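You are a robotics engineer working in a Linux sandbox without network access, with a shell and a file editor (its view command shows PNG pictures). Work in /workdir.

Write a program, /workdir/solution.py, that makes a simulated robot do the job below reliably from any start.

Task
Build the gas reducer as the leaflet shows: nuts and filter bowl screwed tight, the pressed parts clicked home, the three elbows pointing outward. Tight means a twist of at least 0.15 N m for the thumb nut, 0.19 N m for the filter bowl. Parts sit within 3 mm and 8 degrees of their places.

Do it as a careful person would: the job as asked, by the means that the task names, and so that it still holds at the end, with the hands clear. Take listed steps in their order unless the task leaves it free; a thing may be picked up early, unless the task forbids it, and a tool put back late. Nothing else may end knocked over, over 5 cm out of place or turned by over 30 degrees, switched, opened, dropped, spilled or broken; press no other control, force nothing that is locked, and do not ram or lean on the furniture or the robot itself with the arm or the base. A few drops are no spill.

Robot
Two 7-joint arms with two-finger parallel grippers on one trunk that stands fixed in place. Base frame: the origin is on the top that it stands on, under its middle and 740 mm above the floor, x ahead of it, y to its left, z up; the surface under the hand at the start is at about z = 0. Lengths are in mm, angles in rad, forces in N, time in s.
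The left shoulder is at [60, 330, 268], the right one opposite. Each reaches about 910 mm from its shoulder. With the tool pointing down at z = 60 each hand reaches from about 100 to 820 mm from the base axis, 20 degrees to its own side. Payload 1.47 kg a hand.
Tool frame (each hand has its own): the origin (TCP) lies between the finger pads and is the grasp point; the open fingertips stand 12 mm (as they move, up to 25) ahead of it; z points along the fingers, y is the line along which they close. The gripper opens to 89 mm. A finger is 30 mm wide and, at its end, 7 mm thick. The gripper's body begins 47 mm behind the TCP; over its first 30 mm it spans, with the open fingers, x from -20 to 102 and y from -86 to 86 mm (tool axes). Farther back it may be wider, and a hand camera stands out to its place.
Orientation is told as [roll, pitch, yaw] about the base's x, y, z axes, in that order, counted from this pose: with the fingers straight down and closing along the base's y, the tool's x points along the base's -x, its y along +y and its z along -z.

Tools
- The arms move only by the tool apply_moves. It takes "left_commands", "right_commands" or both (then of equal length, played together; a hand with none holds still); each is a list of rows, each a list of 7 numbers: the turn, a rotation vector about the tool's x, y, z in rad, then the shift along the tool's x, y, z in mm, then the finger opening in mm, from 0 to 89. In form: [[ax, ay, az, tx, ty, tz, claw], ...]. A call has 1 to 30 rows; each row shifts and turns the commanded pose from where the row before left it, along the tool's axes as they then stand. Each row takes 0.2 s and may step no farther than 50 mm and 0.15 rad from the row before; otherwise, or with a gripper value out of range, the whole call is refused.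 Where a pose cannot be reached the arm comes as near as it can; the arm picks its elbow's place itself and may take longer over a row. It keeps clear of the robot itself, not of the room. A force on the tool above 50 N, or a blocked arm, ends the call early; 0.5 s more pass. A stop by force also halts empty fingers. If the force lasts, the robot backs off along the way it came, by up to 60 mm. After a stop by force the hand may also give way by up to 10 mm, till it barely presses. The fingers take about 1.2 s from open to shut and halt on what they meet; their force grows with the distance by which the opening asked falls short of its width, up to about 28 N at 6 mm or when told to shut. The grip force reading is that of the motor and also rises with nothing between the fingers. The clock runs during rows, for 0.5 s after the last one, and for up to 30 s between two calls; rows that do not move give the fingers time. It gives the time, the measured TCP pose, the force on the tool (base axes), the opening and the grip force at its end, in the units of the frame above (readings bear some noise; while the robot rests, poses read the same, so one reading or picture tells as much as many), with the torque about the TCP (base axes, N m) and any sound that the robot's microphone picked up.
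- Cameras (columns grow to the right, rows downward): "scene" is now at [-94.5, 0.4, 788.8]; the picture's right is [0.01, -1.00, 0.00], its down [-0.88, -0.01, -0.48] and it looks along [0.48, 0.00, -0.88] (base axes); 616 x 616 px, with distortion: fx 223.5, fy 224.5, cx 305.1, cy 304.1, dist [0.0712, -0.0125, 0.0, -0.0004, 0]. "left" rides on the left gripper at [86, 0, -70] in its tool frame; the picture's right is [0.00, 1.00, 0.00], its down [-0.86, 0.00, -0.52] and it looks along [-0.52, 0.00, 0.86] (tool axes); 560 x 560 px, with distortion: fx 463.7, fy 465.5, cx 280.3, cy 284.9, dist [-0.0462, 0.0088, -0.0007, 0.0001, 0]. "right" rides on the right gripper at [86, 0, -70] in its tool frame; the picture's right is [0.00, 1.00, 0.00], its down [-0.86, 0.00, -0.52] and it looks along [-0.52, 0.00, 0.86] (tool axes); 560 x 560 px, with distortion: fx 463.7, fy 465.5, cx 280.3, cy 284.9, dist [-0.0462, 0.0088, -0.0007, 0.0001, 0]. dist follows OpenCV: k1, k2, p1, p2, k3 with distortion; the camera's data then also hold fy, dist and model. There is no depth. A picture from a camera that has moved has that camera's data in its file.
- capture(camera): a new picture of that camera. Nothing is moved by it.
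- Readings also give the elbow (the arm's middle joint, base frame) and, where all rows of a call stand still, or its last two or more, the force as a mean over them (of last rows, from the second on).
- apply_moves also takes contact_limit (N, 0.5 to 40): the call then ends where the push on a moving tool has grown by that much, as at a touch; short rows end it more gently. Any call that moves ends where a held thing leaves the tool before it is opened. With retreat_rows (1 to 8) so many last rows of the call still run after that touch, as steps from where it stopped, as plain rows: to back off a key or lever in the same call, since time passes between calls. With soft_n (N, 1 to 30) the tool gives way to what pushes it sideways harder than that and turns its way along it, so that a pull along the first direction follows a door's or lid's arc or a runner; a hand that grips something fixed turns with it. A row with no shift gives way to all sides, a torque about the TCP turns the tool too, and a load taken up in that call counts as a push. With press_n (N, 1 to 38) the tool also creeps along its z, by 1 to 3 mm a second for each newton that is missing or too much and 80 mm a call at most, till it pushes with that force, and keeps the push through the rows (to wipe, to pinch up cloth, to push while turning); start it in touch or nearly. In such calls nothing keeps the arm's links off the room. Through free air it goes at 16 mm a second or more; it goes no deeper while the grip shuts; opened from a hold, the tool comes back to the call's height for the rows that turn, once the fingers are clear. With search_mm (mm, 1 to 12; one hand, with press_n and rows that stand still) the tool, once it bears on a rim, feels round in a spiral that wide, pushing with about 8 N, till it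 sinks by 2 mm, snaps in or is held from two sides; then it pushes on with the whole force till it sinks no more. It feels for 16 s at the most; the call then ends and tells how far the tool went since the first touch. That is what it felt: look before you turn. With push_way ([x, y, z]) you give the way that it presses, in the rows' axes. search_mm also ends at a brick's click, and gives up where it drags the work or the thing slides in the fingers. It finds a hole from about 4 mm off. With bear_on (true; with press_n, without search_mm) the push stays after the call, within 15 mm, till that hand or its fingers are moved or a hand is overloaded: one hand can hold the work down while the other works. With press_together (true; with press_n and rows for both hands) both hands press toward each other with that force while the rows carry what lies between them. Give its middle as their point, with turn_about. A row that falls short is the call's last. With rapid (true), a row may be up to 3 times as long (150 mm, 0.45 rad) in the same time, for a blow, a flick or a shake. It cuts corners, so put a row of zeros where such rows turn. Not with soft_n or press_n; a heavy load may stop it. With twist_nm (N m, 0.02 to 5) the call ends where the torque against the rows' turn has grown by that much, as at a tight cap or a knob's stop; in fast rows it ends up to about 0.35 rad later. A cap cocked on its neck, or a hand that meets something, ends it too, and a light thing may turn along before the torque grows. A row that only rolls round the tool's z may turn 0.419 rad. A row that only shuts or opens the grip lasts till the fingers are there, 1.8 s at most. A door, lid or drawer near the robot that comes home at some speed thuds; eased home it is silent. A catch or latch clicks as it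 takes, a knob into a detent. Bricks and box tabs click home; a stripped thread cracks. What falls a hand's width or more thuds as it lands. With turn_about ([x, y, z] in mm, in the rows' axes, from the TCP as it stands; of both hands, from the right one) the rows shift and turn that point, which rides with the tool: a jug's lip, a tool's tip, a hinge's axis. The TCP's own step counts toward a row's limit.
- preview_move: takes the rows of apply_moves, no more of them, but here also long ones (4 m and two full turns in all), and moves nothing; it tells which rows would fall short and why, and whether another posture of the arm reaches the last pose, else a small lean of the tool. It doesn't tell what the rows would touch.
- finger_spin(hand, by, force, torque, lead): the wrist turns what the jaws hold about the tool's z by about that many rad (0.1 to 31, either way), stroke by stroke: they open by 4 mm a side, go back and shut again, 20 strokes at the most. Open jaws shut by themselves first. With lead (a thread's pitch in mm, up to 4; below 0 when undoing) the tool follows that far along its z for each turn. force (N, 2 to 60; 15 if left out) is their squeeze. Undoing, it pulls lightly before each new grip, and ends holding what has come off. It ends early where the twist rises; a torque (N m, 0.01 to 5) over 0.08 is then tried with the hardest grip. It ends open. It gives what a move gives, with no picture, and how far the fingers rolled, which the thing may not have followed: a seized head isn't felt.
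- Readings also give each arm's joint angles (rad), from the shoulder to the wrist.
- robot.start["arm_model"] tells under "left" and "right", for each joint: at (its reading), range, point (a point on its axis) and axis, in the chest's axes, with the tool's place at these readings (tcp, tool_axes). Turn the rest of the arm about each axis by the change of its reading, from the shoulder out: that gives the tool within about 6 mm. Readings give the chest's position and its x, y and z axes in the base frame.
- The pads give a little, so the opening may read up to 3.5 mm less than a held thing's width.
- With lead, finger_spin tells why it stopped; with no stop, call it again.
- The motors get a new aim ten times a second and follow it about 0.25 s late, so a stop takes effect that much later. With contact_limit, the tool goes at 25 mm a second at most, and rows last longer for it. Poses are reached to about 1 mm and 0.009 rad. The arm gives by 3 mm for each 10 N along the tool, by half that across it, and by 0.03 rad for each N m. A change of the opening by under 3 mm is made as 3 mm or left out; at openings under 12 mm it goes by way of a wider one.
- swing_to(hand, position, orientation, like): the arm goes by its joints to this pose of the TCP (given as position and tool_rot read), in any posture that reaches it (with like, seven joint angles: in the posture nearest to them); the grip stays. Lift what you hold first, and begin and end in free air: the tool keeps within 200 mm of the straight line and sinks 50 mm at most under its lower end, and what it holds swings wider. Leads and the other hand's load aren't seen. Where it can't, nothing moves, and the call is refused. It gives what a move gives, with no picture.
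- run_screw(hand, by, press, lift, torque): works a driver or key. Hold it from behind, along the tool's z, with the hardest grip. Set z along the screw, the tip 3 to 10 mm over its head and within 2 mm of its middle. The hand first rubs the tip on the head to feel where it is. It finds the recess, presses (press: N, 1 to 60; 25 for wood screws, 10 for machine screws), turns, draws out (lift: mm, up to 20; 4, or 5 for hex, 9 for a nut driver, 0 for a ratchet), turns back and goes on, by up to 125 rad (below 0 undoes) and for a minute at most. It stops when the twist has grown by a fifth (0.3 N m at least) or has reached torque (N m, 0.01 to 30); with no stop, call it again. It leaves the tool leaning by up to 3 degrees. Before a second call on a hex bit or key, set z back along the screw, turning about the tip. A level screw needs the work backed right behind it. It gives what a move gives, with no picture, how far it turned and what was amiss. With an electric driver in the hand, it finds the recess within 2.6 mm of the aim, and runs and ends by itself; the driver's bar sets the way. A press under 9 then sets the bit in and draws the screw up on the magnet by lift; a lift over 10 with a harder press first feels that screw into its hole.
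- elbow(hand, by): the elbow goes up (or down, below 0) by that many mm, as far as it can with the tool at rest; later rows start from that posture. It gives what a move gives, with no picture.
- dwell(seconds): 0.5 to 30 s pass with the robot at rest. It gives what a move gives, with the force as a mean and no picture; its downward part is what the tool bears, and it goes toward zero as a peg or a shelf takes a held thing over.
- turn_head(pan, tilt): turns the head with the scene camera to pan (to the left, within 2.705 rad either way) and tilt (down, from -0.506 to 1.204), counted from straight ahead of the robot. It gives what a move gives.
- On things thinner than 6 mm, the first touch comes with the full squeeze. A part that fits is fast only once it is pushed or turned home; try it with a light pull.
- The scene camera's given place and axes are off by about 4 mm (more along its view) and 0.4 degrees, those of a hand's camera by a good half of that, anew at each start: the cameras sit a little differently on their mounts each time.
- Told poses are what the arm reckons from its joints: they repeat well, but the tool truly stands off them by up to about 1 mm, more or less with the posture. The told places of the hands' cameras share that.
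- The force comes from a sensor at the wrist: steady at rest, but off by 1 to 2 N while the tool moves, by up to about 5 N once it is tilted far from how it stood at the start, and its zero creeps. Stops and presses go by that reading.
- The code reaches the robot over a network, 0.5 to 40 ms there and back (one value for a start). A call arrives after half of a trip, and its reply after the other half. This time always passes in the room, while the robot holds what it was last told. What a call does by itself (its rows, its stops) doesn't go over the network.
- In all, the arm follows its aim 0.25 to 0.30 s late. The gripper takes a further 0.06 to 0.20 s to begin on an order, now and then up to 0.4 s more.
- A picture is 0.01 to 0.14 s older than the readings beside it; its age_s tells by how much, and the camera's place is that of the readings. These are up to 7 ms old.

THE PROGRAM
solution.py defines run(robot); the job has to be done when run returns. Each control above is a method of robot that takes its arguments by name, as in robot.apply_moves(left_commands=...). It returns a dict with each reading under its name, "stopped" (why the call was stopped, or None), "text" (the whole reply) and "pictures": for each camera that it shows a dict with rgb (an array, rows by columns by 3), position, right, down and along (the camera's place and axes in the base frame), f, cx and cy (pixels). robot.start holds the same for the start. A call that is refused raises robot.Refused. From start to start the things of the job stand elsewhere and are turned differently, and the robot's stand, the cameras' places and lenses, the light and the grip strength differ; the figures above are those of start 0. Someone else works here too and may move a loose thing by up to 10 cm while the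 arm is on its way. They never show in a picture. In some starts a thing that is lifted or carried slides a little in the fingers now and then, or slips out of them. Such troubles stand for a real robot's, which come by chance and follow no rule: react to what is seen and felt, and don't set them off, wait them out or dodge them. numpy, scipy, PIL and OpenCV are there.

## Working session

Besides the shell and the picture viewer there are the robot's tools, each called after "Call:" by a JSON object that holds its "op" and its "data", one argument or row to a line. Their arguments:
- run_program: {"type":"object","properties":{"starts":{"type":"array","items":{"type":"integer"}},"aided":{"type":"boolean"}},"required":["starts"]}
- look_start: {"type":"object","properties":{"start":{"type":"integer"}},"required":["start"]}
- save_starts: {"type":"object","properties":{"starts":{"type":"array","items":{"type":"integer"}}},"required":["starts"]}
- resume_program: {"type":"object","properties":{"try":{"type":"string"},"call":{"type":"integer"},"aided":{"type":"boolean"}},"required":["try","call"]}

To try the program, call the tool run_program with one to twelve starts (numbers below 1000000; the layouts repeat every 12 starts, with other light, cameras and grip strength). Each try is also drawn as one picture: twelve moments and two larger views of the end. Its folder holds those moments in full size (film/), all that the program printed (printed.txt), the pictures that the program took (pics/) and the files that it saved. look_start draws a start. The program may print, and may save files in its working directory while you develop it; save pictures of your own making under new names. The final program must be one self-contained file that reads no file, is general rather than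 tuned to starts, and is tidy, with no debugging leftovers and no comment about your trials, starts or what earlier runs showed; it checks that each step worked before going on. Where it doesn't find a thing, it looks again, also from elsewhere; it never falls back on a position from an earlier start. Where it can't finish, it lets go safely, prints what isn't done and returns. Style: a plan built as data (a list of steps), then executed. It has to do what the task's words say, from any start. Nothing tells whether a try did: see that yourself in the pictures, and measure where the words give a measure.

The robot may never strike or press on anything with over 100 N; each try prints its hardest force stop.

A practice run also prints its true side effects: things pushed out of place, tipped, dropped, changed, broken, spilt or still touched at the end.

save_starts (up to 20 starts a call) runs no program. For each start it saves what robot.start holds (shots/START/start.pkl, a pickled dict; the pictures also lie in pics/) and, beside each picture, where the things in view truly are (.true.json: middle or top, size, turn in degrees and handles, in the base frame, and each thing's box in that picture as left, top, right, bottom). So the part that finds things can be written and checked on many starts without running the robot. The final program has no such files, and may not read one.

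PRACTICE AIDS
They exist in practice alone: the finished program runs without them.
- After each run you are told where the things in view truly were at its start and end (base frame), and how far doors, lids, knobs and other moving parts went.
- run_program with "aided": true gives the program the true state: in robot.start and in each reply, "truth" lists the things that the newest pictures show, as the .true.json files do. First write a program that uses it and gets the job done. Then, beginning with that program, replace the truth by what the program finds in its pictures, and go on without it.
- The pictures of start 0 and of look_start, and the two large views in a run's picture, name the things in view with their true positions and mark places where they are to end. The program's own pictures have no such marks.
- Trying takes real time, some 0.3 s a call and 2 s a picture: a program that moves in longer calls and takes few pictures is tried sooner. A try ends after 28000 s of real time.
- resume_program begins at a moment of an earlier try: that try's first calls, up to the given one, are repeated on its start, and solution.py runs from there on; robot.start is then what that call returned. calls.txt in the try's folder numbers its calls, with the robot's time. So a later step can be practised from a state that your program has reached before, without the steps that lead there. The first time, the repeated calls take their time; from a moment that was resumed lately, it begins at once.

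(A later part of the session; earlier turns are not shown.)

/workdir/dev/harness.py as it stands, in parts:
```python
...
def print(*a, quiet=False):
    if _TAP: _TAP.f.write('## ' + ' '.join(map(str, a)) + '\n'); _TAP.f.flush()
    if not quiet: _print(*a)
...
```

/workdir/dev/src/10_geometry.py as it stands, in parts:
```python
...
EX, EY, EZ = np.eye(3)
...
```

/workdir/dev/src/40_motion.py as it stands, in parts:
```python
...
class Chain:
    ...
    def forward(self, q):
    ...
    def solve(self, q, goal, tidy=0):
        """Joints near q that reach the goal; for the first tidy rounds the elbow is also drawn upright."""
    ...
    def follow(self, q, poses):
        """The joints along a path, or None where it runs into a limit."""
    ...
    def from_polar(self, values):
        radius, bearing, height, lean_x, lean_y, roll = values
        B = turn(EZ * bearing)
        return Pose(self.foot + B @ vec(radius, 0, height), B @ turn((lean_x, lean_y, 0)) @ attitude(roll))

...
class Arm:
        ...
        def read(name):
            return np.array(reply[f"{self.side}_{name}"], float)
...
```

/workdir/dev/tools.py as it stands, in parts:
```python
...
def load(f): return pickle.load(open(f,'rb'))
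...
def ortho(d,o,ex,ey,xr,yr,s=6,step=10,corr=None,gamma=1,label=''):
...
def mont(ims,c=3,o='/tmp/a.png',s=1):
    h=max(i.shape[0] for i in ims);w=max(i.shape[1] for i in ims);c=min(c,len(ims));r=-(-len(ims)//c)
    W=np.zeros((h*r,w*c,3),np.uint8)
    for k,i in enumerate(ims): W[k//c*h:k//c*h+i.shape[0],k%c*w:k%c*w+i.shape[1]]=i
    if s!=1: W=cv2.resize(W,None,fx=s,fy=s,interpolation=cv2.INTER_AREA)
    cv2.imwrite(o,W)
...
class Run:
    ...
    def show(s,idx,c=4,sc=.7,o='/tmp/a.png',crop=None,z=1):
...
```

```bash
cd /workdir; cat dev/fitbody.py dev/fitparts.py dev/e2.py; python3 -c "
import json;d=json.load(open('shots/0/pics/000_scene.true.json'));print(type(d));
for t in (d if isinstance(d,list) else d['things']): print(t)" | head -30; ls shots/0 shots/0/pics
```

```text
exec(open('/workdir/dev/tools.py').read())
r=Run(4);V=[r.view(i) for i in range(20)]
B,M=load('/workdir/dev/cal0.pkl');B=[Pose(*b) for b in B]
for h in M: r.mounts[h].error=Pose(*M[h])
par=dict(px=89.5,py0=-109,py1=119,pz=7.5,rr=46.6,rz=58,ri=37.3,rc=36,lz=53.2,ci=30,fz=30,sx=37.9,sr=10.1,sz=70.3,st=2.8,
 gx=-70.1,gz=40,wx=21.5,wy=-78,fx=70.2,fy=18.4,br=11,bc=7.2,bh=5.6,bd=2,bz=29,ww=33.6,we=-89.5,gw=12.4,ge=-81.4,fw=30.2,fe=82.8,
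 vy=16.5,vz=36,vr=11.5,vc=7.5,vi=5.8,oy=85.2,orr=20.7,oz=32,tr=14,tz=37,pr=3.5,ptz=74.5,o2z=28,ow=18,kx0=6.8,kx1=12.8,ky=-11.8,kw=7.7,kz=51.5,kg=2.2,kk=4.4,kd=44.5,kb=45)
def make(**k):
    g=type('P',(),k)
    P=[brick('blue',-g.px,g.px,g.py0,g.py1,0,g.pz),lathe('grey',[(0,30),(g.rr,30),(g.rr,g.rz),(g.ri,g.rz),(g.rc,g.rz-1.5),(g.rc,g.lz),(g.ci,g.lz),(g.ci,g.fz),(0,g.fz)]),rod('grey',42,8,29,drawn=False)]
    for a in(-1,1):
        P+=[brick('grey',a*g.kx0,a*g.kx1,g.ky-g.kw,g.ky+g.kw,g.fz,g.kb,drawn=False)]
        for b in(-1,1):
            P+=[rod('grey',g.sr,g.pz,g.rz,a*g.sx,b*g.sx),lathe('grey',[(g.st,g.rz),(g.st,g.sz-1),(g.st-1,g.sz),(0,g.sz)],a*g.sx,b*g.sx),brick('grey',a*g.kx0,a*g.kx1,g.ky+b*g.kk,g.ky+b*g.kw,g.kb,g.kz)]
    for x,y in((g.gx,0),(g.wx,g.wy),(-g.wx,g.wy),(g.fx,g.fy),(g.fx,-g.fy)):
        P+=[lathe('grey',[(g.br,g.bz),(g.br,g.gz),(g.bc,g.gz),(g.bh,g.gz-g.bd),(g.bh,g.gz-12)],x,y)]
    P+=[brick('grey',-g.ww,g.ww,g.we,-35,g.pz,g.bz,False),brick('grey',g.ge,-35,-g.gw,g.gw,g.pz,g.bz,False),brick('grey',35,g.fe,-g.fw,g.fw,g.pz,g.bz,False),brick('grey',-g.ow,g.ow,35,g.oy,g.pz,g.o2z,False)]
    P+=[lathe('brass',[(g.vr,g.fz),(g.vr,g.vz),(g.vc,g.vz),(g.vi,g.vz-1.5),(g.vi,g.fz)],0,g.vy),rod('grey',g.orr,g.pz,g.oz,0,g.oy),lathe('brass',[(g.tr,g.oz),(g.tr,g.tz-1),(g.tr-1,g.tz),(0,g.tz)],0,g.oy),lathe('grey',[(g.pr,g.tz),(g.pr,g.ptz-1.3),(g.pr-1.3,g.ptz),(0,g.ptz)],0,g.oy)]
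    return Shape(*P,spacing=3)
from scipy.optimize import least_squares
for reaches in ((4,3),(3,2),(3,2),(3,2),(2,2),(2,2)):
    par=fitparams(make,par,[(V[:10],B[0],()),(V[10:],B[1],())],[k for k in par if reaches[0]<4 or k not in('bc','vc','vi','kk')],reaches)
    sh=make(**par)
    for k,h in enumerate(('left','right')):
        f=fit(sh,B[k],V[k*10:k*10+10],(9,9,1,0,0,.1),reaches,mount=r.mounts[h]);B[k]=f.pose
    ms=[v.match(sh,B[i//10],v.contour(sh,B[i//10]),2.5) for i,v in enumerate(V)];P0=[m.points for m in ms]
    def res(x):
        o=[]
        for i,m in enumerate(ms):
            y=x[1+i//10*10:];m.points=P0[i]*(1+x[0]/1000)
            o.append(m.misses(Pose(B[i//10].p+y[:3],turn(EZ*y[3]/1000)@B[i//10].R),Pose(y[4:7],turn(y[7:10]/1000)))[m.trust>.7])
        return np.concatenate(o)
    x=least_squares(res,np.zeros(21),loss='cauchy',f_scale=.5,max_nfev=12).x;print('scale',x[0].round(1),end=' ')
    dz=(B[0].p[2]+B[1].p[2]+x[3]+x[13])/2
    par={k:round(float(v*(1+x[0]/1000)+dz*(k[-1]=='z' or k=='kb')),2) for k,v in par.items()};sh=make(**par)
    for k,h in enumerate(('left','right')):
        y=x[1+k*10:];B[k]=Pose(B[k].p+y[:3]-EZ*dz,turn(EZ*y[3]/1000)@B[k].R);r.mounts[h].error=r.mounts[h].error@Pose(y[4:7],turn(y[7:10]/1000))
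print(par)
pickle.dump(([(b.p,b.R) for b in B],{h:(m.error.p,m.error.R) for h,m in r.mounts.items()}),open('/workdir/dev/cal0z.pkl','wb'));print([(b.p,b.yaw) for b in B],[(m.error.p,rotvec(m.error.R)*1000) for m in r.mounts.values()])
for i,v in enumerate(V):
    f=fit(sh,B[i//10],[v],(3,3,3,.02,.02,.02),(4,3,2));print(i,f.pose((0,0,45)),(rotvec(f.pose.R)*1000).round(),end=' | ')
exec(open('/workdir/dev/tools.py').read())
r=cal0(Run(5));I=load(r.dir+'/idx.pkl');r4=cal0(Run(4))
X=Pose(R=turn(EY*np.pi/2))
def stem(c): return lathe(c,[(0,0),(4.3,0),(5.4,1.1),(5.4,9)])
def top(c,r,z0,z1,ch): return lathe(c,[(0,z0),(r,z0),(r,z1-ch),(r-ch,z1),(0,z1)])
def ring(c,ri,ro,z0,z1,x=0,y=0): return lathe(c,[(ri,z0+.3),(ri,z0),(ro,z0),(ro,z1),(ri,z1),(ri,z0+.3)],x,y)
def elbow(r,h,bz,bl,br,ch): return Shape(stem('x'),top('x',r,9,h,ch),top('x',br,6,bl,.8).at(X.raised(bz)))
def cover(fr,fz,lr,lx,hr,cr,tr,cz,tz,sr,sz,lz): return Shape(lathe('g',[(20,0),(fr,0),(fr,fz),(cr,fz),(tr,cz),(tr,tz-1),(tr-1,tz),(0,tz)]),top('b',sr,tz,sz,1),*[ring('g',hr,lr,0,lz,a*lx,b*lx) for a in(-1,1) for b in(-1,1)])
def lying(x,y,yaw,r,mid,roll=0): return flat_pose(x,y,r,np.radians(yaw))@X@Pose(R=turn(EZ*roll))@Pose(-np.array(mid))
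M={
'pin':(lambda r,h,b,ch:Shape(rod('k',r,0,b),top('b',r,b,h,ch)),dict(r=5.85,h=14.3,b=2,ch=.8),flat_pose(209,298)),
'diaphragm':(lambda r,h,r2,h2,r3,h3,ch:Shape(rod('r',r,0,h),rod('g',r2,h,h2),top('g',r3,h2,h3,ch)),dict(r=35.7,h=2.5,r2=21.5,h2=4,r3=8.3,h3=22,ch=1.4),flat_pose(293,343)),
'spring':(lambda r,ri,h:Shape(lathe('b',[(ri+1,0),(r-1,0),(r,1),(r,h-1),(r-1,h),(ri+1,h),(ri,h-1),(ri,1),(ri+1,0)])),dict(r=12.2,ri=9,h=29.5),flat_pose(122,28)),
'seat':(lambda r,h,b,ch:Shape(rod('b',7.8,0,b),top('b',r,b,h,ch)),dict(r=12.5,h=14,b=5,ch=1),flat_pose(405,202)),
'cover':(cover,dict(fr=46,fz=6,lr=10,lx=38,hr=3.6,cr=31,tr=18.5,cz=17,tz=44,sr=6.6,sz=53,lz=6),flat_pose(482,302,0,np.radians(124))),
'magnet':(lambda r,ri,h:Shape(ring('k',ri,r,0,h)),dict(r=10.4,ri=4.6,h=10),flat_pose(277,230)),
'element':(lambda r,ri,h,c:Shape(ring('k',ri,r,0,c),ring('k',ri,r,h-c,h),lathe('b',[(r-.3,c),(r-.3,h-c)])),dict(r=11.8,ri=4.6,h=26,c=2),flat_pose(466,-63)),
'nut':(lambda r,ri,h,b:Shape(rod('b',6.2,0,b),ring('k',ri,r,b,h)),dict(r=10,ri=3.2,h=13,b=3),flat_pose(363,-329)),
'cap':(lambda r,h,ch:Shape(top('r',r,0,h,ch)),dict(r=10.4,h=13,ch=1.2),flat_pose(427,-161)),
'bowl':(lambda r,h,ch:Shape(top('r',r,0,h,ch)),dict(r=18.8,h=50,ch=2.2),lying(202,18,-14,18.8,(0,0,25))),
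'water':(elbow,dict(r=9.2,h=33,bz=23,bl=30.5,br=6.7,ch=2),lying(475,-340,23,8.3,(10.7,0,16.5),np.pi/2-.09)),
'gas':(elbow,dict(r=9.2,h=33,bz=23,bl=30.5,br=5.2,ch=2),lying(402,-248,-67,7.7,(10.7,0,16.5),np.pi/2-.15)),
'bung':(lambda r,h,ch,b:Shape(stem('y'),top('y',r,b,h,ch)),dict(r=8.8,h=24,ch=1,b=9),lying(173,-234,-43,9,(0,0,12))),
'sensor':(lambda R,z,r,h,ch:Shape(stem('y'),rod('b',R,9,z),top('y',r,z,h,ch)),dict(R=8.6,z=14.5,r=7.6,h=35,ch=1.2),lying(70,-160,10,8,(0,0,17.5))),
'lever':(lambda a,b,w,h,ar,al,az:Shape(brick('o',-a,b,-w,w,0,h),rod('g',ar,-al,al).at(Pose((0,0,az),turn(EX*np.pi/2)))),dict(a=8,b=36,w=5.5,h=8,ar=2,al=14,az=4),flat_pose(345,180.7,0,np.pi+.05)),
}
ims=[]
for k,(make,par,pose) in M.items():
    V=[r.view(i) for i in I[k]['table']]
    if k=='element': V=[r4.view(i) for i in(1,2,5,6,8,9)]
    if k=='lever': V=[r4.view(i) for i in(0,2,4)];pose=flat_pose(293,156,0,np.pi)
    lie=k in('bowl','water','gas','bung','sensor')
    for re in((6,4),(4,3),(3,2),(2,2)):
        f=fit(make(**par),pose,V,(4,4,.3*lie,.03*lie,.03*lie,.1*(lie or k in('cover','lever'))),re);pose=f.pose
        par=fitparams(make,par,[(V,pose,())],[p for p in par if p not in('ch','ar','c','b') or re[0]<3],re[-2:])
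    print(k,par,round(f.score,2),pose(make(**par).middle),pose.R[2])
    sh=make(**par);half=int(sh.radius*1.15*464/norm(V[1].pose.p-pose.p)) if k!='lever' else 50
    ims.append(overlay(V[1 if k!='lever' else 2],[(sh,pose)],170/half,pose(sh.middle),half,label=k))
mont(ims,5)
def run(robot):
    L,R=Arm(robot,'left'),Arm(robot,'right')
    B=flat_pose(345,0)
    T={'lever':(279,156,8,0,11),'diaphragm':(293,343,22,0,15),'spring':(122,28,30,0,24),'seat':(405,202,14,0,25),'cover':(482,302,53,0,30),'magnet':(277,230,10,0,21),'pin':(212,295,14,0,12),'bowl':(202,18,38,166,38),
       'element':(466,-63,26,0,24),'nut':(363,-329,13,0,20),'cap':(427,-161,13,0,21),'water':(475,-340,19,113,40),'gas':(402,-248,19,23,40),'bung':(178,-232,18,0,18),'sensor':(70,-160,18,0,18)}
    base=[slab(B,-90,90,-115,120,76),Solid(Pose((605,-62,130),turn(EY*0.52)),(3,215,150))]
    solids=base+[post(Pose(),t[0],t[1],50 if k=='cover' else 20,t[2]) for k,t in T.items()]
    def go(a,goal,then=()):
        p=a.route(goal,solids,then)
        if p is None: dbg('no route',a.side,goal.p); return False
        a.travel(p,3); return True
    def park(a): go(a,Pose((200,a.sign*600,300),attitude(a.sign*2.5))); a.tidy_elbow()
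    park(L);park(R)
    idx={}
    for k,(x,y,h,_,w) in T.items():
        a,o=(L,R) if y>0 else (R,L); s=a.sign; I=idx[k]={'table':[],'show':[]}
        c=vec(x,y,h/2)
        for yaws,tilt in (((2.4,1.6,3.2),.54),((1.2,2.4,3),-.4),((4.4,3.6,2.8),-.4)):
            for yaw in yaws:
                g=viewpoint(c,160 if h<35 else 185,s*yaw,tilt)
                if clearance(placed(a.outline(),g),solids)>8 and go(a,g):
                    v=a.look(); I['table'].append(v.index)
                    for t in v.truth:
                        if k in t['name'] and norm(np.array(t['centre'])-c)<30: c=np.array(t['centre']); I['truth']=t
                    break
        if k in('water','gas','bung','sensor'): continue
        z={'cover':34,'bowl':10,'lever':1.5,'spring':12,'diaphragm':13}.get(k,h-6)+tip_reach(w)
        for yaw in ({'lever':[np.pi],'bowl':[np.radians(166)]}.get(k,[s*2.4,s*1.57,s*3.14,0])):
            g=Pose((c[0],c[1],z),attitude(yaw))
            if clearance(placed(hand_balls(w+14),g),base)>2 and go(a,g.raised(80),[g]): break
        else: print('cannot',k); continue
        a.grip(w+14); a.line(g.raised(10),rest=1); a.line(g,rest=2); a.grip(0); I['grasp']=(a.pose.p,a.pose.R); print(k,a.width,a.force)
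        a.line(g.raised(120),rest=2); I['hand']=a.look().index
        if go(a,Pose((380,s*30,260),attitude(-s*np.pi/2,-np.pi/2))):
            for tilt in (.54,1.5):
                if go(o,viewpoint(vec(380,0,260),165 if h<35 else 200,-s*np.pi/2,tilt)): I['show'].append(o.look().index); I['holder']=(a.pose.p,a.pose.R,a.width)
            go(o,Pose((300,-s*450,300),attitude(-s*1.57)))
        go(a,g.raised(80),[g]); a.line(g.raised(8),rest=1); a.line(g,contact_limit=4); a.grip(w+14); a.line(g.raised(150)); a.grip(89); a.tidy_elbow()
        _pk.dump(idx,open('idx.pkl','wb'))
        if k=='bowl': park(L)
    _pk.dump(idx,open('idx.pkl','wb'))
<class 'dict'>
{'name': 'valve lever', 'centre': [279.0, 156.0, 4.0], 'size': [44.0, 28.0, 8.0], 'yaw': 0.0, 'tilt': 0, 'foot_top_z': [0.0, 8.0], 'box': [264, 312, 271, 323]}
{'name': 'diaphragm', 'centre': [293.0, 343.0, 11.0], 'size': [72.0, 72.0, 22.0], 'yaw': -23.0, 'tilt': 0, 'foot_top_z': [0.0, 22.0], 'box': [209, 306, 229, 322]}
{'name': 'main spring', 'centre': [122.0, 28.0, 15.0], 'size': [25.0, 24.0, 30.0], 'yaw': 141.0, 'tilt': 0, 'foot_top_z': [0.0, 30.0], 'box': [295, 352, 303, 362]}
{'name': 'spring seat', 'centre': [405.0, 202.0, 7.0], 'size': [25.0, 25.0, 14.0], 'yaw': 21.0, 'tilt': 0, 'foot_top_z': [0.0, 14.0], 'box': [255, 286, 262, 292]}
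{'name': 'reducer cover', 'centre': [482.0, 302.0, 27.0], 'size': [99.0, 99.0, 53.0], 'yaw': 124.0, 'tilt': 0, 'foot_top_z': [0.0, 53.0], 'box': [222, 261, 252, 287]}
{'name': 'filter element', 'centre': [466.0, -63.0, 13.0], 'size': [24.0, 24.0, 26.0], 'yaw': -42.0, 'tilt': 0, 'foot_top_z': [0.0, 26.0], 'box': [319, 272, 325, 281]}
{'name': 'ring magnet', 'centre': [277.0, 230.0, 5.0], 'size': [21.0, 21.0, 10.0], 'yaw': -80.0, 'tilt': 0, 'foot_top_z': [0.0, 10.0], 'box': [245, 315, 251, 321]}
{'name': 'thumb nut', 'centre': [482.0, -165.0, 7.0], 'size': [20.0, 20.0, 13.0], 'yaw': -111.0, 'tilt': 0, 'foot_top_z': [0.0, 13.0], 'box': [343, 272, 349, 277]}
{'name': 'thumb nut', 'centre': [194.0, -399.0, 7.0], 'size': [20.0, 20.0, 13.0], 'yaw': 75.0, 'tilt': 0, 'foot_top_z': [0.0, 13.0], 'box': [414, 336, 421, 342]}
{'name': 'thumb nut', 'centre': [147.0, -79.0, 7.0], 'size': [20.0, 20.0, 13.0], 'yaw': -150.0, 'tilt': 0, 'foot_top_z': [0.0, 13.0], 'box': [326, 348, 332, 354]}
{'name': 'thumb nut', 'centre': [363.0, -329.0, 7.0], 'size': [20.0, 20.0, 13.0], 'yaw': 129.0, 'tilt': 0, 'foot_top_z': [0.0, 13.0], 'box': [387, 296, 392, 302]}
{'name': 'adjuster cap', 'centre': [427.0, -161.0, 7.0], 'size': [21.0, 21.0, 13.0], 'yaw': -120.0, 'tilt': 0, 'foot_top_z': [0.0, 13.0], 'box': [343, 282, 349, 288]}
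{'name': 'filter bowl', 'centre': [202.0, 18.0, 19.0], 'size': [38.0, 38.0, 50.0], 'yaw': 166.0, 'tilt': 90, 'foot_top_z': [0.0, 38.0], 'box': [295, 327, 309, 343]}
{'name': 'water elbow', 'centre': [475.0, -340.0, 9.0], 'size': [40.0, 19.0, 33.0], 'yaw': 113.0, 'tilt': 90, 'foot_top_z': [-2.0, 20.0], 'box': [381, 271, 393, 278]}
{'name': 'water elbow', 'centre': [378.0, -392.0, 9.0], 'size': [40.0, 19.0, 33.0], 'yaw': 137.0, 'tilt': 90, 'foot_top_z': [-2.0, 20.0], 'box': [399, 290, 411, 299]}
{'name': 'gas elbow', 'centre': [402.0, -248.0, 8.0], 'size': [19.0, 40.0, 33.0], 'yaw': 23.0, 'tilt': 90, 'foot_top_z': [-4.0, 20.0], 'box': [365, 286, 374, 295]}
shots/0:
pics
start.pkl

shots/0/pics:
000_left.json
000_left.png
000_left.true.json
000_right.json
000_right.png
000_right.true.json
000_scene.json
000_scene.png
000_scene.true.json
```

View /workdir/start0/pics/000_scene.png

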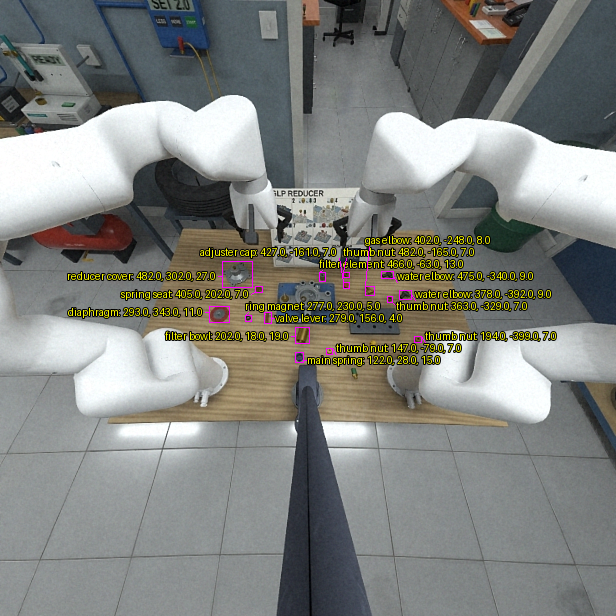

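```bash
cd /workdir; ls runs runs/002*; cat > /tmp/t.py <<'E'
exec(open('/workdir/dev/tools.py').read())
r=Run(4); r.show([0,3,6,11,14,17],3,.9)
E
python3 /tmp/t.py
```

```text
runs:
002_start0
003_start0
004_start0
005_start0
006_start0
006_start12
006_start2

runs/002_start0:
block.pkl
body_a.pkl
body_b.pkl
body_c.pkl
body_top.pkl
body_top2.pkl
calls.txt
film
film.png
leaf_0_0.pkl
leaf_0_1.pkl
leaf_0_2.pkl
leaf_0_3.pkl
leaf_0_4.pkl
leaf_1_0.pkl
leaf_1_1.pkl
leaf_1_2.pkl
leaf_1_3.pkl
leaf_1_4.pkl
leaf_2_0.pkl
leaf_2_1.pkl
leaf_2_2.pkl
leaf_2_3.pkl
leaf_2_4.pkl
pics
printed.txt
solution.py
```

View /tmp/a.png

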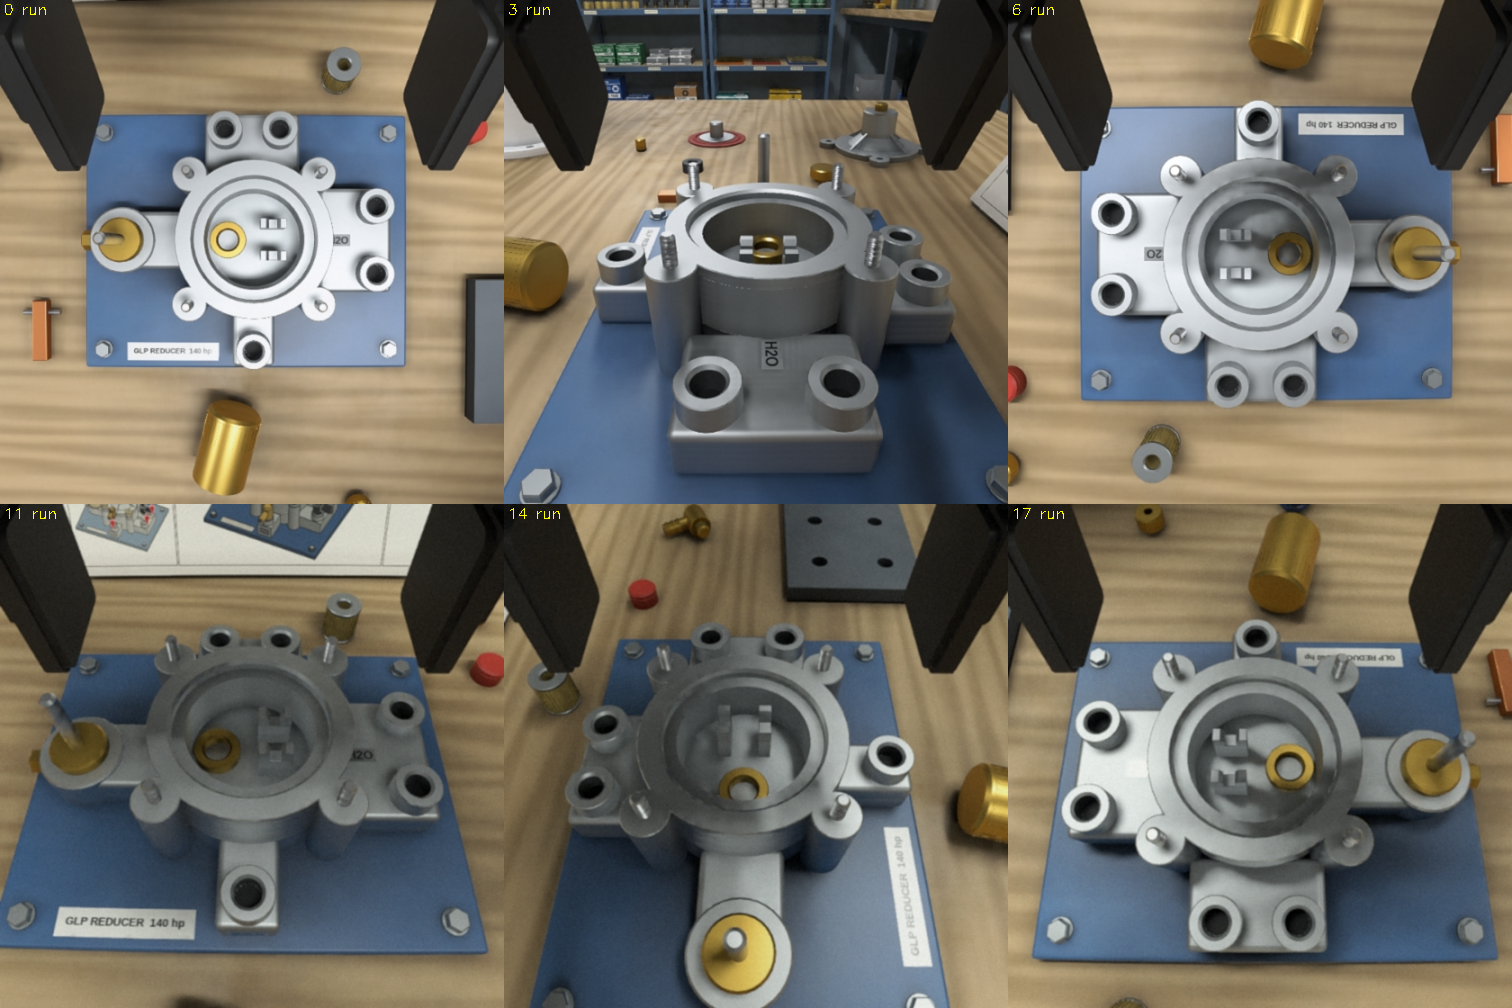

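```bash
cd /workdir; cat > /tmp/t.py <<'E'
exec(open('/workdir/dev/tools.py').read())
ims=[]
for s in range(12):
    st=load(f'shots/{s}/start.pkl');d=st['pictures']['scene']
    im=ortho(d,np.zeros(3),-EY,EX,(-700,750),(-100,800),s=.42,step=10000,label=str(s))
    T={}
    for c in('scene','left','right'):
        try: j=json.load(open(f'shots/{s}/pics/000_{c}.true.json'))
        except: continue
        for t in j['things']: T[(t['name'],tuple(t['centre']))]=t
    for (n,c),t in T.items():
        cv2.circle(im,(int((-c[1]+700)*.42),int((800-c[0])*.42)),9,(0,0,255) if t['tilt']>45 else (255,0,0),1)
    ims.append(im)
    print(s,len(T),' '.join(f"{n.split()[-1][:4] if 'elbow' not in n else n[:3]}({c[0]:.0f},{c[1]:.0f})" for (n,c),t in T.items() if t['tilt']>45))
mont(ims,3)
E
python3 /tmp/t.py
```

```text
0 16 bowl(202,18) wat(475,-340) wat(378,-392) gas(402,-248)
1 16 bowl(446,382) wat(153,38) wat(359,-173) gas(174,-197)
2 16 bowl(520,277) wat(486,-331) wat(437,-148)
3 16 bowl(472,421) wat(147,-139) wat(439,-77)
4 16 bowl(370,413) wat(180,-27) wat(229,168) gas(165,216)
5 16 bowl(475,425) wat(136,-42) wat(439,-185) gas(367,-199)
6 16 bowl(475,117) wat(385,-364) wat(351,-292) sens(125,-89)
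7 16 bowl(218,234) wat(426,-165) wat(521,-208)
8 16 bowl(556,485) wat(141,-77) wat(182,198) gas(482,-228) sens(125,154) bung(216,124)
9 16 bowl(471,-2) wat(453,-87) wat(327,-24) gas(193,-317)
10 16 bowl(533,179) wat(206,-400) wat(356,-537)
11 16 bowl(333,271) wat(200,-364) wat(401,-154) gas(81,-53)
```

View /tmp/a.png

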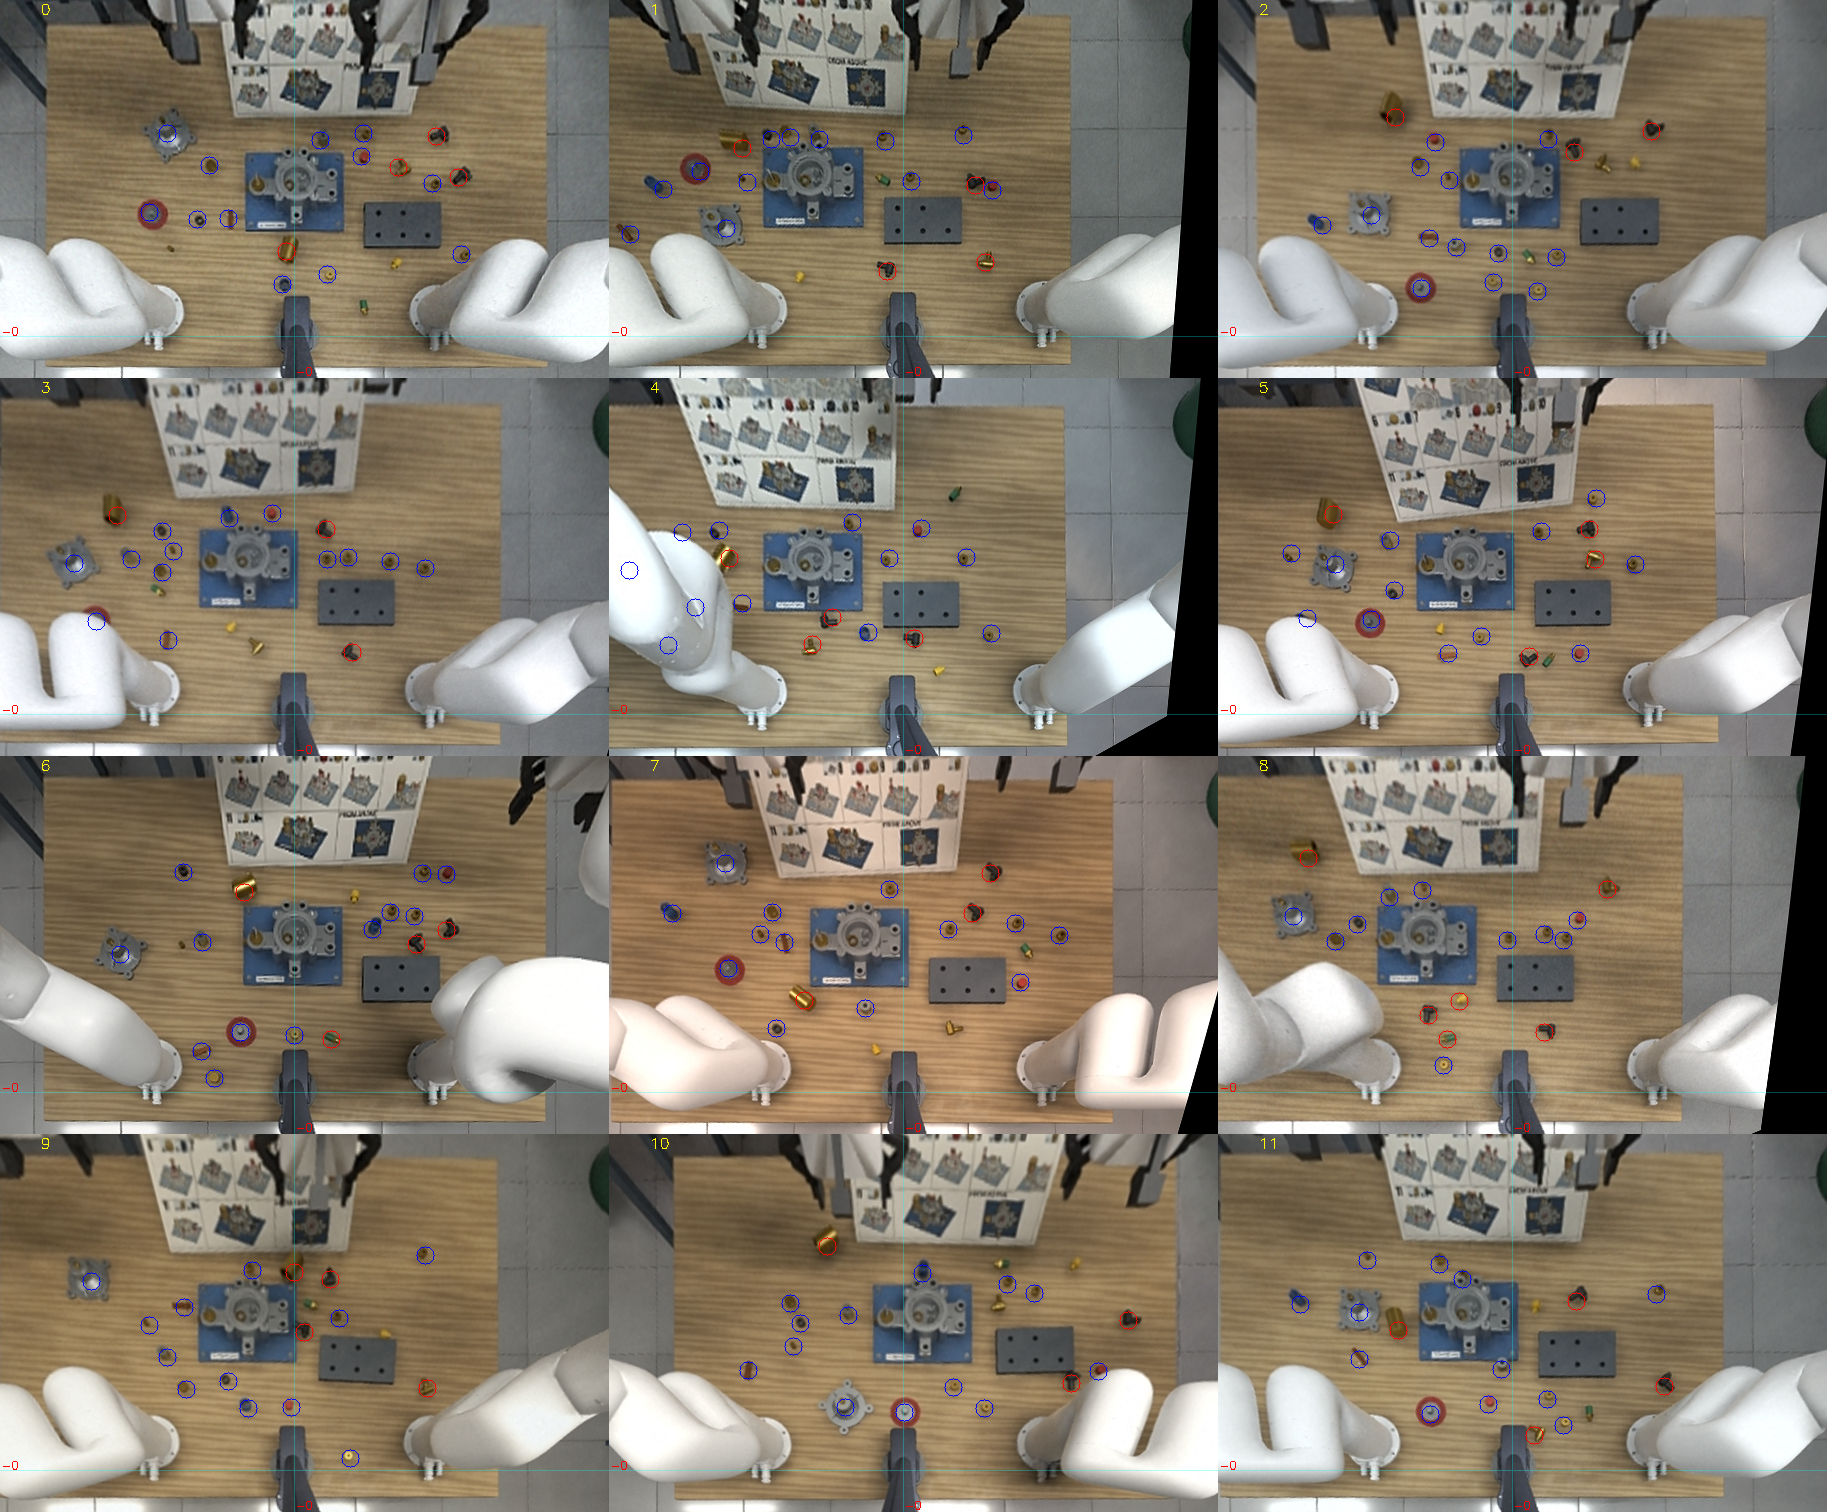

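```bash
cd /workdir; cat > /tmp/t.py <<'E'
exec(open('/workdir/dev/tools.py').read())
st=load('shots/0/start.pkl')
class Rb: start=st
for h in('left','right'):
    a=Arm(Rb,h);print(a.chain.range.T);t,p,ax=a.chain.forward(np.zeros(7));print(np.c_[p,ax]);print(t.p,t.R.ravel())
a=Arm(Rb,'left');c=a.chain
t=time.time()
for z in(25,60,110,160,250):
  for lean in(0,.3,.6,-.3,-.78):
    q=c.solve(a.q,c.from_polar((350,-.3,z,0,lean,3.14)),tidy=40);res=[]
    for d in(-5,5):
        r=350;qq=q
        while True:
            tr=c.follow(qq,[c.from_polar((r+d,-.3,z,0,lean,3.14))])
            if tr is None or r<60:break
            r+=d;qq=tr[-1]
        res.append((r,qq.round(1)))
    print(z,lean,*res[0],*res[1])
print(time.time()-t)
E
python3 /tmp/t.py; grep -h "fall short" runs/005_start0/log.txt | cut -c1-600 | head -5; cat runs/006_start*/printed.txt | tail -20; ls -l --time-style=full-iso runs/006_start*/calls.txt
```

```text
[[-3.05 -2.02 -3.05 -0.05 -3.05 -1.66 -3.05]
 [ 3.05  2.06  3.05  3.16  3.05  3.11  3.05]]
[[  60.17  329.89  267.9     0.      0.     -1.  ]
 [  60.17  329.89  267.9     0.      1.      0.  ]
 [  60.18  329.87  560.91    0.     -0.     -1.  ]
 [ 112.69  329.89  560.98    0.      1.      0.  ]
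 [  35.21  329.89  903.51    0.      0.     -1.  ]
 [  35.21  329.89  903.51    0.      1.      0.  ]
 [ -40.77  329.87 1000.53    0.      0.     -1.  ]]
[ -40.81  329.82 1150.33] [-1. -0. -0.  0. -1. -0. -0. -0.  1.]
[[-3.05 -2.02 -3.05 -0.05 -3.05 -1.66 -3.05]
 [ 3.05  2.06  3.05  3.16  3.05  3.11  3.05]]
[[  60.03 -330.11  267.9     0.      0.      1.  ]
 [  60.03 -330.11  267.9     0.      1.      0.  ]
 [  60.07 -330.1   560.9    -0.     -0.      1.  ]
 [ 112.6  -330.14  560.93    0.      1.     -0.  ]
 [  35.13 -330.06  903.39    0.     -0.      1.  ]
 [  35.13 -330.06  903.39    0.      1.     -0.  ]
 [ -40.83 -330.1  1000.44    0.      0.      1.  ]]
[ -40.77 -330.1  1150.24] [-1. -0.  0.  0. -1.  0.  0.  0.  1.]
25 0 225 [ 0.3 -0.3 -0.   3.1 -0.   0.4 -0. ] 725 [ 0.3  1.4 -0.   0.4  0.   1.3 -0. ]
25 0.3 145 [ 0.3 -0.4 -0.   3.1 -0.   0.8 -0. ] 645 [ 0.3  1.3 -0.   0.6  0.   1.6 -0. ]
25 0.6 70 [ 0.3 -0.4 -0.   3.1 -0.   1.  -0. ] 570 [ 0.3  1.3 -0.   0.6  0.   1.9 -0. ]
25 -0.3 290 [ 0.3 -0.1  0.   3.1 -0.  -0.1  0. ] 790 [ 0.3  1.3 -0.   0.6  0.   0.9 -0. ]
25 -0.78 305 [ 1.8 -2.2 -2.   3.   0.2 -1.8 -2.1] 350 [ 1.9 -2.2 -1.9  2.9  0.3 -1.8 -2.1]
60 0 220 [ 0.3 -0.6 -0.   3.1 -0.   0.6 -0. ] 720 [ 0.3  1.2 -0.   0.6  0.   1.3 -0. ]
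60 0.3 140 [ 0.3 -0.7 -0.   3.1 -0.   1.  -0. ] 645 [ 0.3  1.2 -0.   0.5  0.   1.7 -0. ]
60 0.6 65 [ 0.3 -0.6 -0.   3.1 -0.   1.2 -0. ] 570 [ 0.3  1.3 -0.   0.5  0.   2.  -0. ]
60 -0.3 295 [ 0.3 -0.4  0.   3.1  0.   0.1 -0. ] 790 [ 0.3  1.3  0.   0.6 -0.   0.9 -0. ]
60 -0.78 350 [ 2.1 -2.  -1.7  2.9  0.5 -1.8 -1.8] 745 [ 3.  -1.6 -1.4  1.1  1.  -1.  -2.4]
110 0 195 [ 0.3 -1.  -0.   3.1 -0.   1.  -0. ] 715 [ 0.3  1.1 -0.   0.6  0.   1.4 -0. ]
110 0.3 110 [ 0.3 -1.1 -0.   3.1 -0.   1.4 -0. ] 640 [ 0.3  1.2 -0.   0.5  0.   1.8 -0. ]
110 0.6 55 [ 0.3 -0.9 -0.   3.1 -0.   1.5 -0. ] 565 [ 0.3  1.2 -0.   0.5  0.   2.  -0. ]
110 -0.3 285 [ 0.3 -0.7  0.   3.1  0.   0.4 -0. ] 790 [ 0.3  1.2  0.   0.6 -0.   1.1 -0. ]
110 -0.78 350 [ 0.3 -0.1 -0.   3.2  0.  -0.7 -0. ] 875 [ 0.3  1.4  0.   0.5 -0.   0.5  0. ]
160 0 125 [ 0.3 -1.6 -0.   3.1 -0.   1.6 -0. ] 710 [ 0.3  1.2 -0.   0.4  0.   1.6 -0. ]
160 0.3 55 [ 0.3 -1.5 -0.   3.1 -0.   1.9 -0. ] 630 [ 0.3  1.1 -0.   0.5  0.   1.8 -0. ]
160 0.6 55 [ 0.3 -1.  -0.   3.  -0.   1.7 -0. ] 555 [ 0.3  1.1 -0.   0.6  0.   2.1 -0. ]
160 -0.3 250 [ 0.3 -1.1  0.   3.1  0.   0.8 -0. ] 785 [ 0.3  1.2  0.   0.5 -0.   1.2 -0. ]
160 -0.78 350 [ 0.6 -0.5 -0.   3.2  0.6 -0.3 -0.4] 875 [ 0.2  1.3  0.3  0.5 -0.4  0.5  0.1]
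250 0 55 [ 0.3 -1.7 -0.   2.8 -0.   2.  -0. ] 680 [ 0.3  0.9 -0.   0.6  0.   1.6 -0. ]
250 0.3 55 [ 0.3 -1.3 -0.   2.8 -0.   2.  -0. ] 600 [ 0.3  0.9 -0.   0.6  0.   2.  -0. ]
250 0.6 55 [ 0.3 -1.  -0.   2.7 -0.   2.  -0. ] 530 [ 0.3  1.  -0.   0.5  0.   2.3 -0. ]
250 -0.3 90 [ 0.3 -2.   0.   2.9  0.   1.9 -0. ] 760 [ 0.3  1.   0.   0.6 -0.   1.3 -0. ]
250 -0.78 330 [ 0.3 -1.1  0.1  3.1  0.1  0.4 -0.1] 865 [ 0.3  1.1  0.1  0.6 -0.1  0.6  0. ]
0.8243122100830078
53 tNone preview_move {'left':(13,[-0.08,-0.72,1.3,47.33,-4.33,1.54],89.0)} ->  left hand would fall short: row 3, 4, 5 (row 3: the arm would meet the robot's body; short by 4.0 mm and 0.122 rad; another posture of the arm reaches the last pose)
193 tNone preview_move {'left':(16,[-0.2,0.46,0.82,-221.11,9.6,67.16],89.0)} ->  left hand would fall short: row 15, 16 (row 15: the arm would meet the robot's body; short by 8.0 mm and 0.0 rad; no clear posture reaches the last pose from here; it does with the tool turned by [-0.262, 0.0, 0.0] rad about the base axes)
194 tNone preview_move {'left':(20,[-0.2,0.46,0.82,-262.08,9.44,55.77],89.0)} ->  left hand would fall short: row 19, 20 (row 19: the arm would meet the robot's body; short by 8.0 mm and 0.0 rad; no clear posture reaches the last pose from here; it does with the tool turned by [-0.262, 0.0, 0.0] rad about the base axes)
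364 tNone preview_move {'right':(18,[0.09,-0.39,-2.1,28.63,7.37,0.58],89.0)} ->  right hand would fall short: row 18 (row 18: the arm would meet the robot's body; short by 2.0 mm and 0.122 rad; no clear posture reaches the last pose from here; it does with the tool turned by [-0.087, 0.227, -0.105] rad about the base axes)
365 tNone preview_move {'right':(21,[0.09,-0.39,-2.1,69.06,7.53,3.29],89.0)} ->  right hand would fall short: row 21 (row 21: the arm would meet the robot's body; short by 10.0 mm and 0.0 rad; no clear posture reaches the last pose from here; it does with the tool turned by [-0.087, 0.227, -0.105] rad about the base axes)
real 21s, in calls 21s, pictures 10
real 21s, in calls 21s, pictures 10
real 22s, in calls 22s, pictures 10
-rw-r--r-- 1 agent agent 383 1970-01-01 00:00:00.000000000 +0000 runs/006_start0/calls.txt
-rw-r--r-- 1 agent agent 383 1970-01-01 00:00:00.000000000 +0000 runs/006_start12/calls.txt
-rw-r--r-- 1 agent agent 383 1970-01-01 00:00:00.000000000 +0000 runs/006_start2/calls.txt
```

```bash
cd /workdir; cat > /tmp/t.py <<'E'
exec(open('/workdir/dev/tools.py').read())
for s in range(12):
    st=load(f'shots/{s}/start.pkl')
    print(s,*[f"{np.round(st[h+'_position'])} {np.round(st[h+'_tool_rot'],1)} {np.round(st[h+'_joint angles'],1)}".replace('  ',' ') for h in('left','right')])
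ims=[load(f'runs/002_start0/{n}.pkl')['rgb'][::-1,::-1,::-1] for n in('leaf_0_1','leaf_0_3','leaf_1_2','leaf_1_4','leaf_2_0','block')]
mont(ims,3,s=.85)
E
python3 /tmp/t.py
```

```text
0 [370. 129. 333.] [0. 0. 0.] [ 1.1 -0.4 -0.4 2.1 -0.2 1.4 -2.4] [ 362. -148. 314.] [ 0. 0. -0.] [ 1.1 -0.5 -0.4 2.2 -0.2 1.4 -2.4]
1 [375. 270. 298.] [0. 0. 0.] [ 1.1 -0.8 -0.7 2.3 -0.4 1.5 -2.5] [386. -66. 280.] [-0. -0. 0.] [ 0.7 -0.2 0.  2.1 0.  1.2 -2.5]
2 [335. 203. 374.] [-0. 0. 0.] [ 1.1 -0.7 -0.4 2.1 -0.3 1.6 -2.4] [ 442. -135. 274.] [ 0. 0. -0.] [ 1. -0.2 -0.5 2.1 -0.1 1.2 -2.6]
3 [384. 258. 355.] [ 0. -0. 0.] [ 1.4 -0.8 -0.8 2.1 -0.5 1.7 -2.3] [384. -77. 372.] [0. 0. 0.] [ 0.7 -0.2 -0.  1.9 -0.  1.5 -2.5]
4 [ 68. 730. 306.] [0. 0. 0.] [-1.5 -0.3 -0.  2.1 -0.  1.3 1.6] [463.  7. 297.] [0. 0. 0.] [ 0.5 0.2 0.2 1.7 -0.  1.3 -2.4]
5 [378. 267. 376.] [ 0. 0. -0.] [ 1.2 -0.7 -0.6 2.1 -0.4 1.7 -2.5] [388. -56. 330.] [ 0. 0. -0.] [ 0.6 -0.2 0.1 1.9 0.  1.4 -2.5]
6 [462. 30. 352.] [ 0. -0. 0.] [ 0.5 0.1 0.2 1.6 -0.  1.5 -2.5] [ 381. -374. 300.] [0. 0. 0.] [-0.9 -0.6 0.6 2.3 0.3 1.4 2.7]
7 [413. 209. 301.] [0. 0. 0.] [ 0.7 -0.4 -0.3 2.2 -0.1 1.3 -2.7] [ 423. -188. 311.] [ 0. -0. -0.] [ 1.4 -0.5 -0.8 2.1 -0.4 1.4 -2.4]
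8 [427. 408. 324.] [0. 0. 0.] [-0.5 -0.4 0.2 2.1 0.1 1.4 2.8] [317. -46. 378.] [0. 0. 0.] [ 0.7 -0.3 0.1 1.9 0.  1.5 -2.3]
9 [390. 343. 328.] [0. 0. 0.] [ 1. -0.8 -0.7 2.2 -0.5 1.6 -2.7] [391. -31. 281.] [-0. 0. 0.] [ 0.7 -0.1 0.1 2.  0.  1.2 -2.4]
10 [385. 74. 286.] [ 0. -0. 0.] [ 0.8 -0.2 -0.1 2.1 -0.  1.3 -2.4] [ 364. -286. 322.] [ 0. -0. -0.] [ 1.2 -0.9 -0.7 2.3 -0.5 1.6 -2.4]
11 [398. 237. 338.] [ 0. -0. -0.] [ 1.4 -0.7 -0.8 2.1 -0.5 1.6 -2.4] [382. -84. 315.] [0. 0. 0.] [ 0.8 -0.2 -0.1 2. -0.  1.3 -2.5]
```

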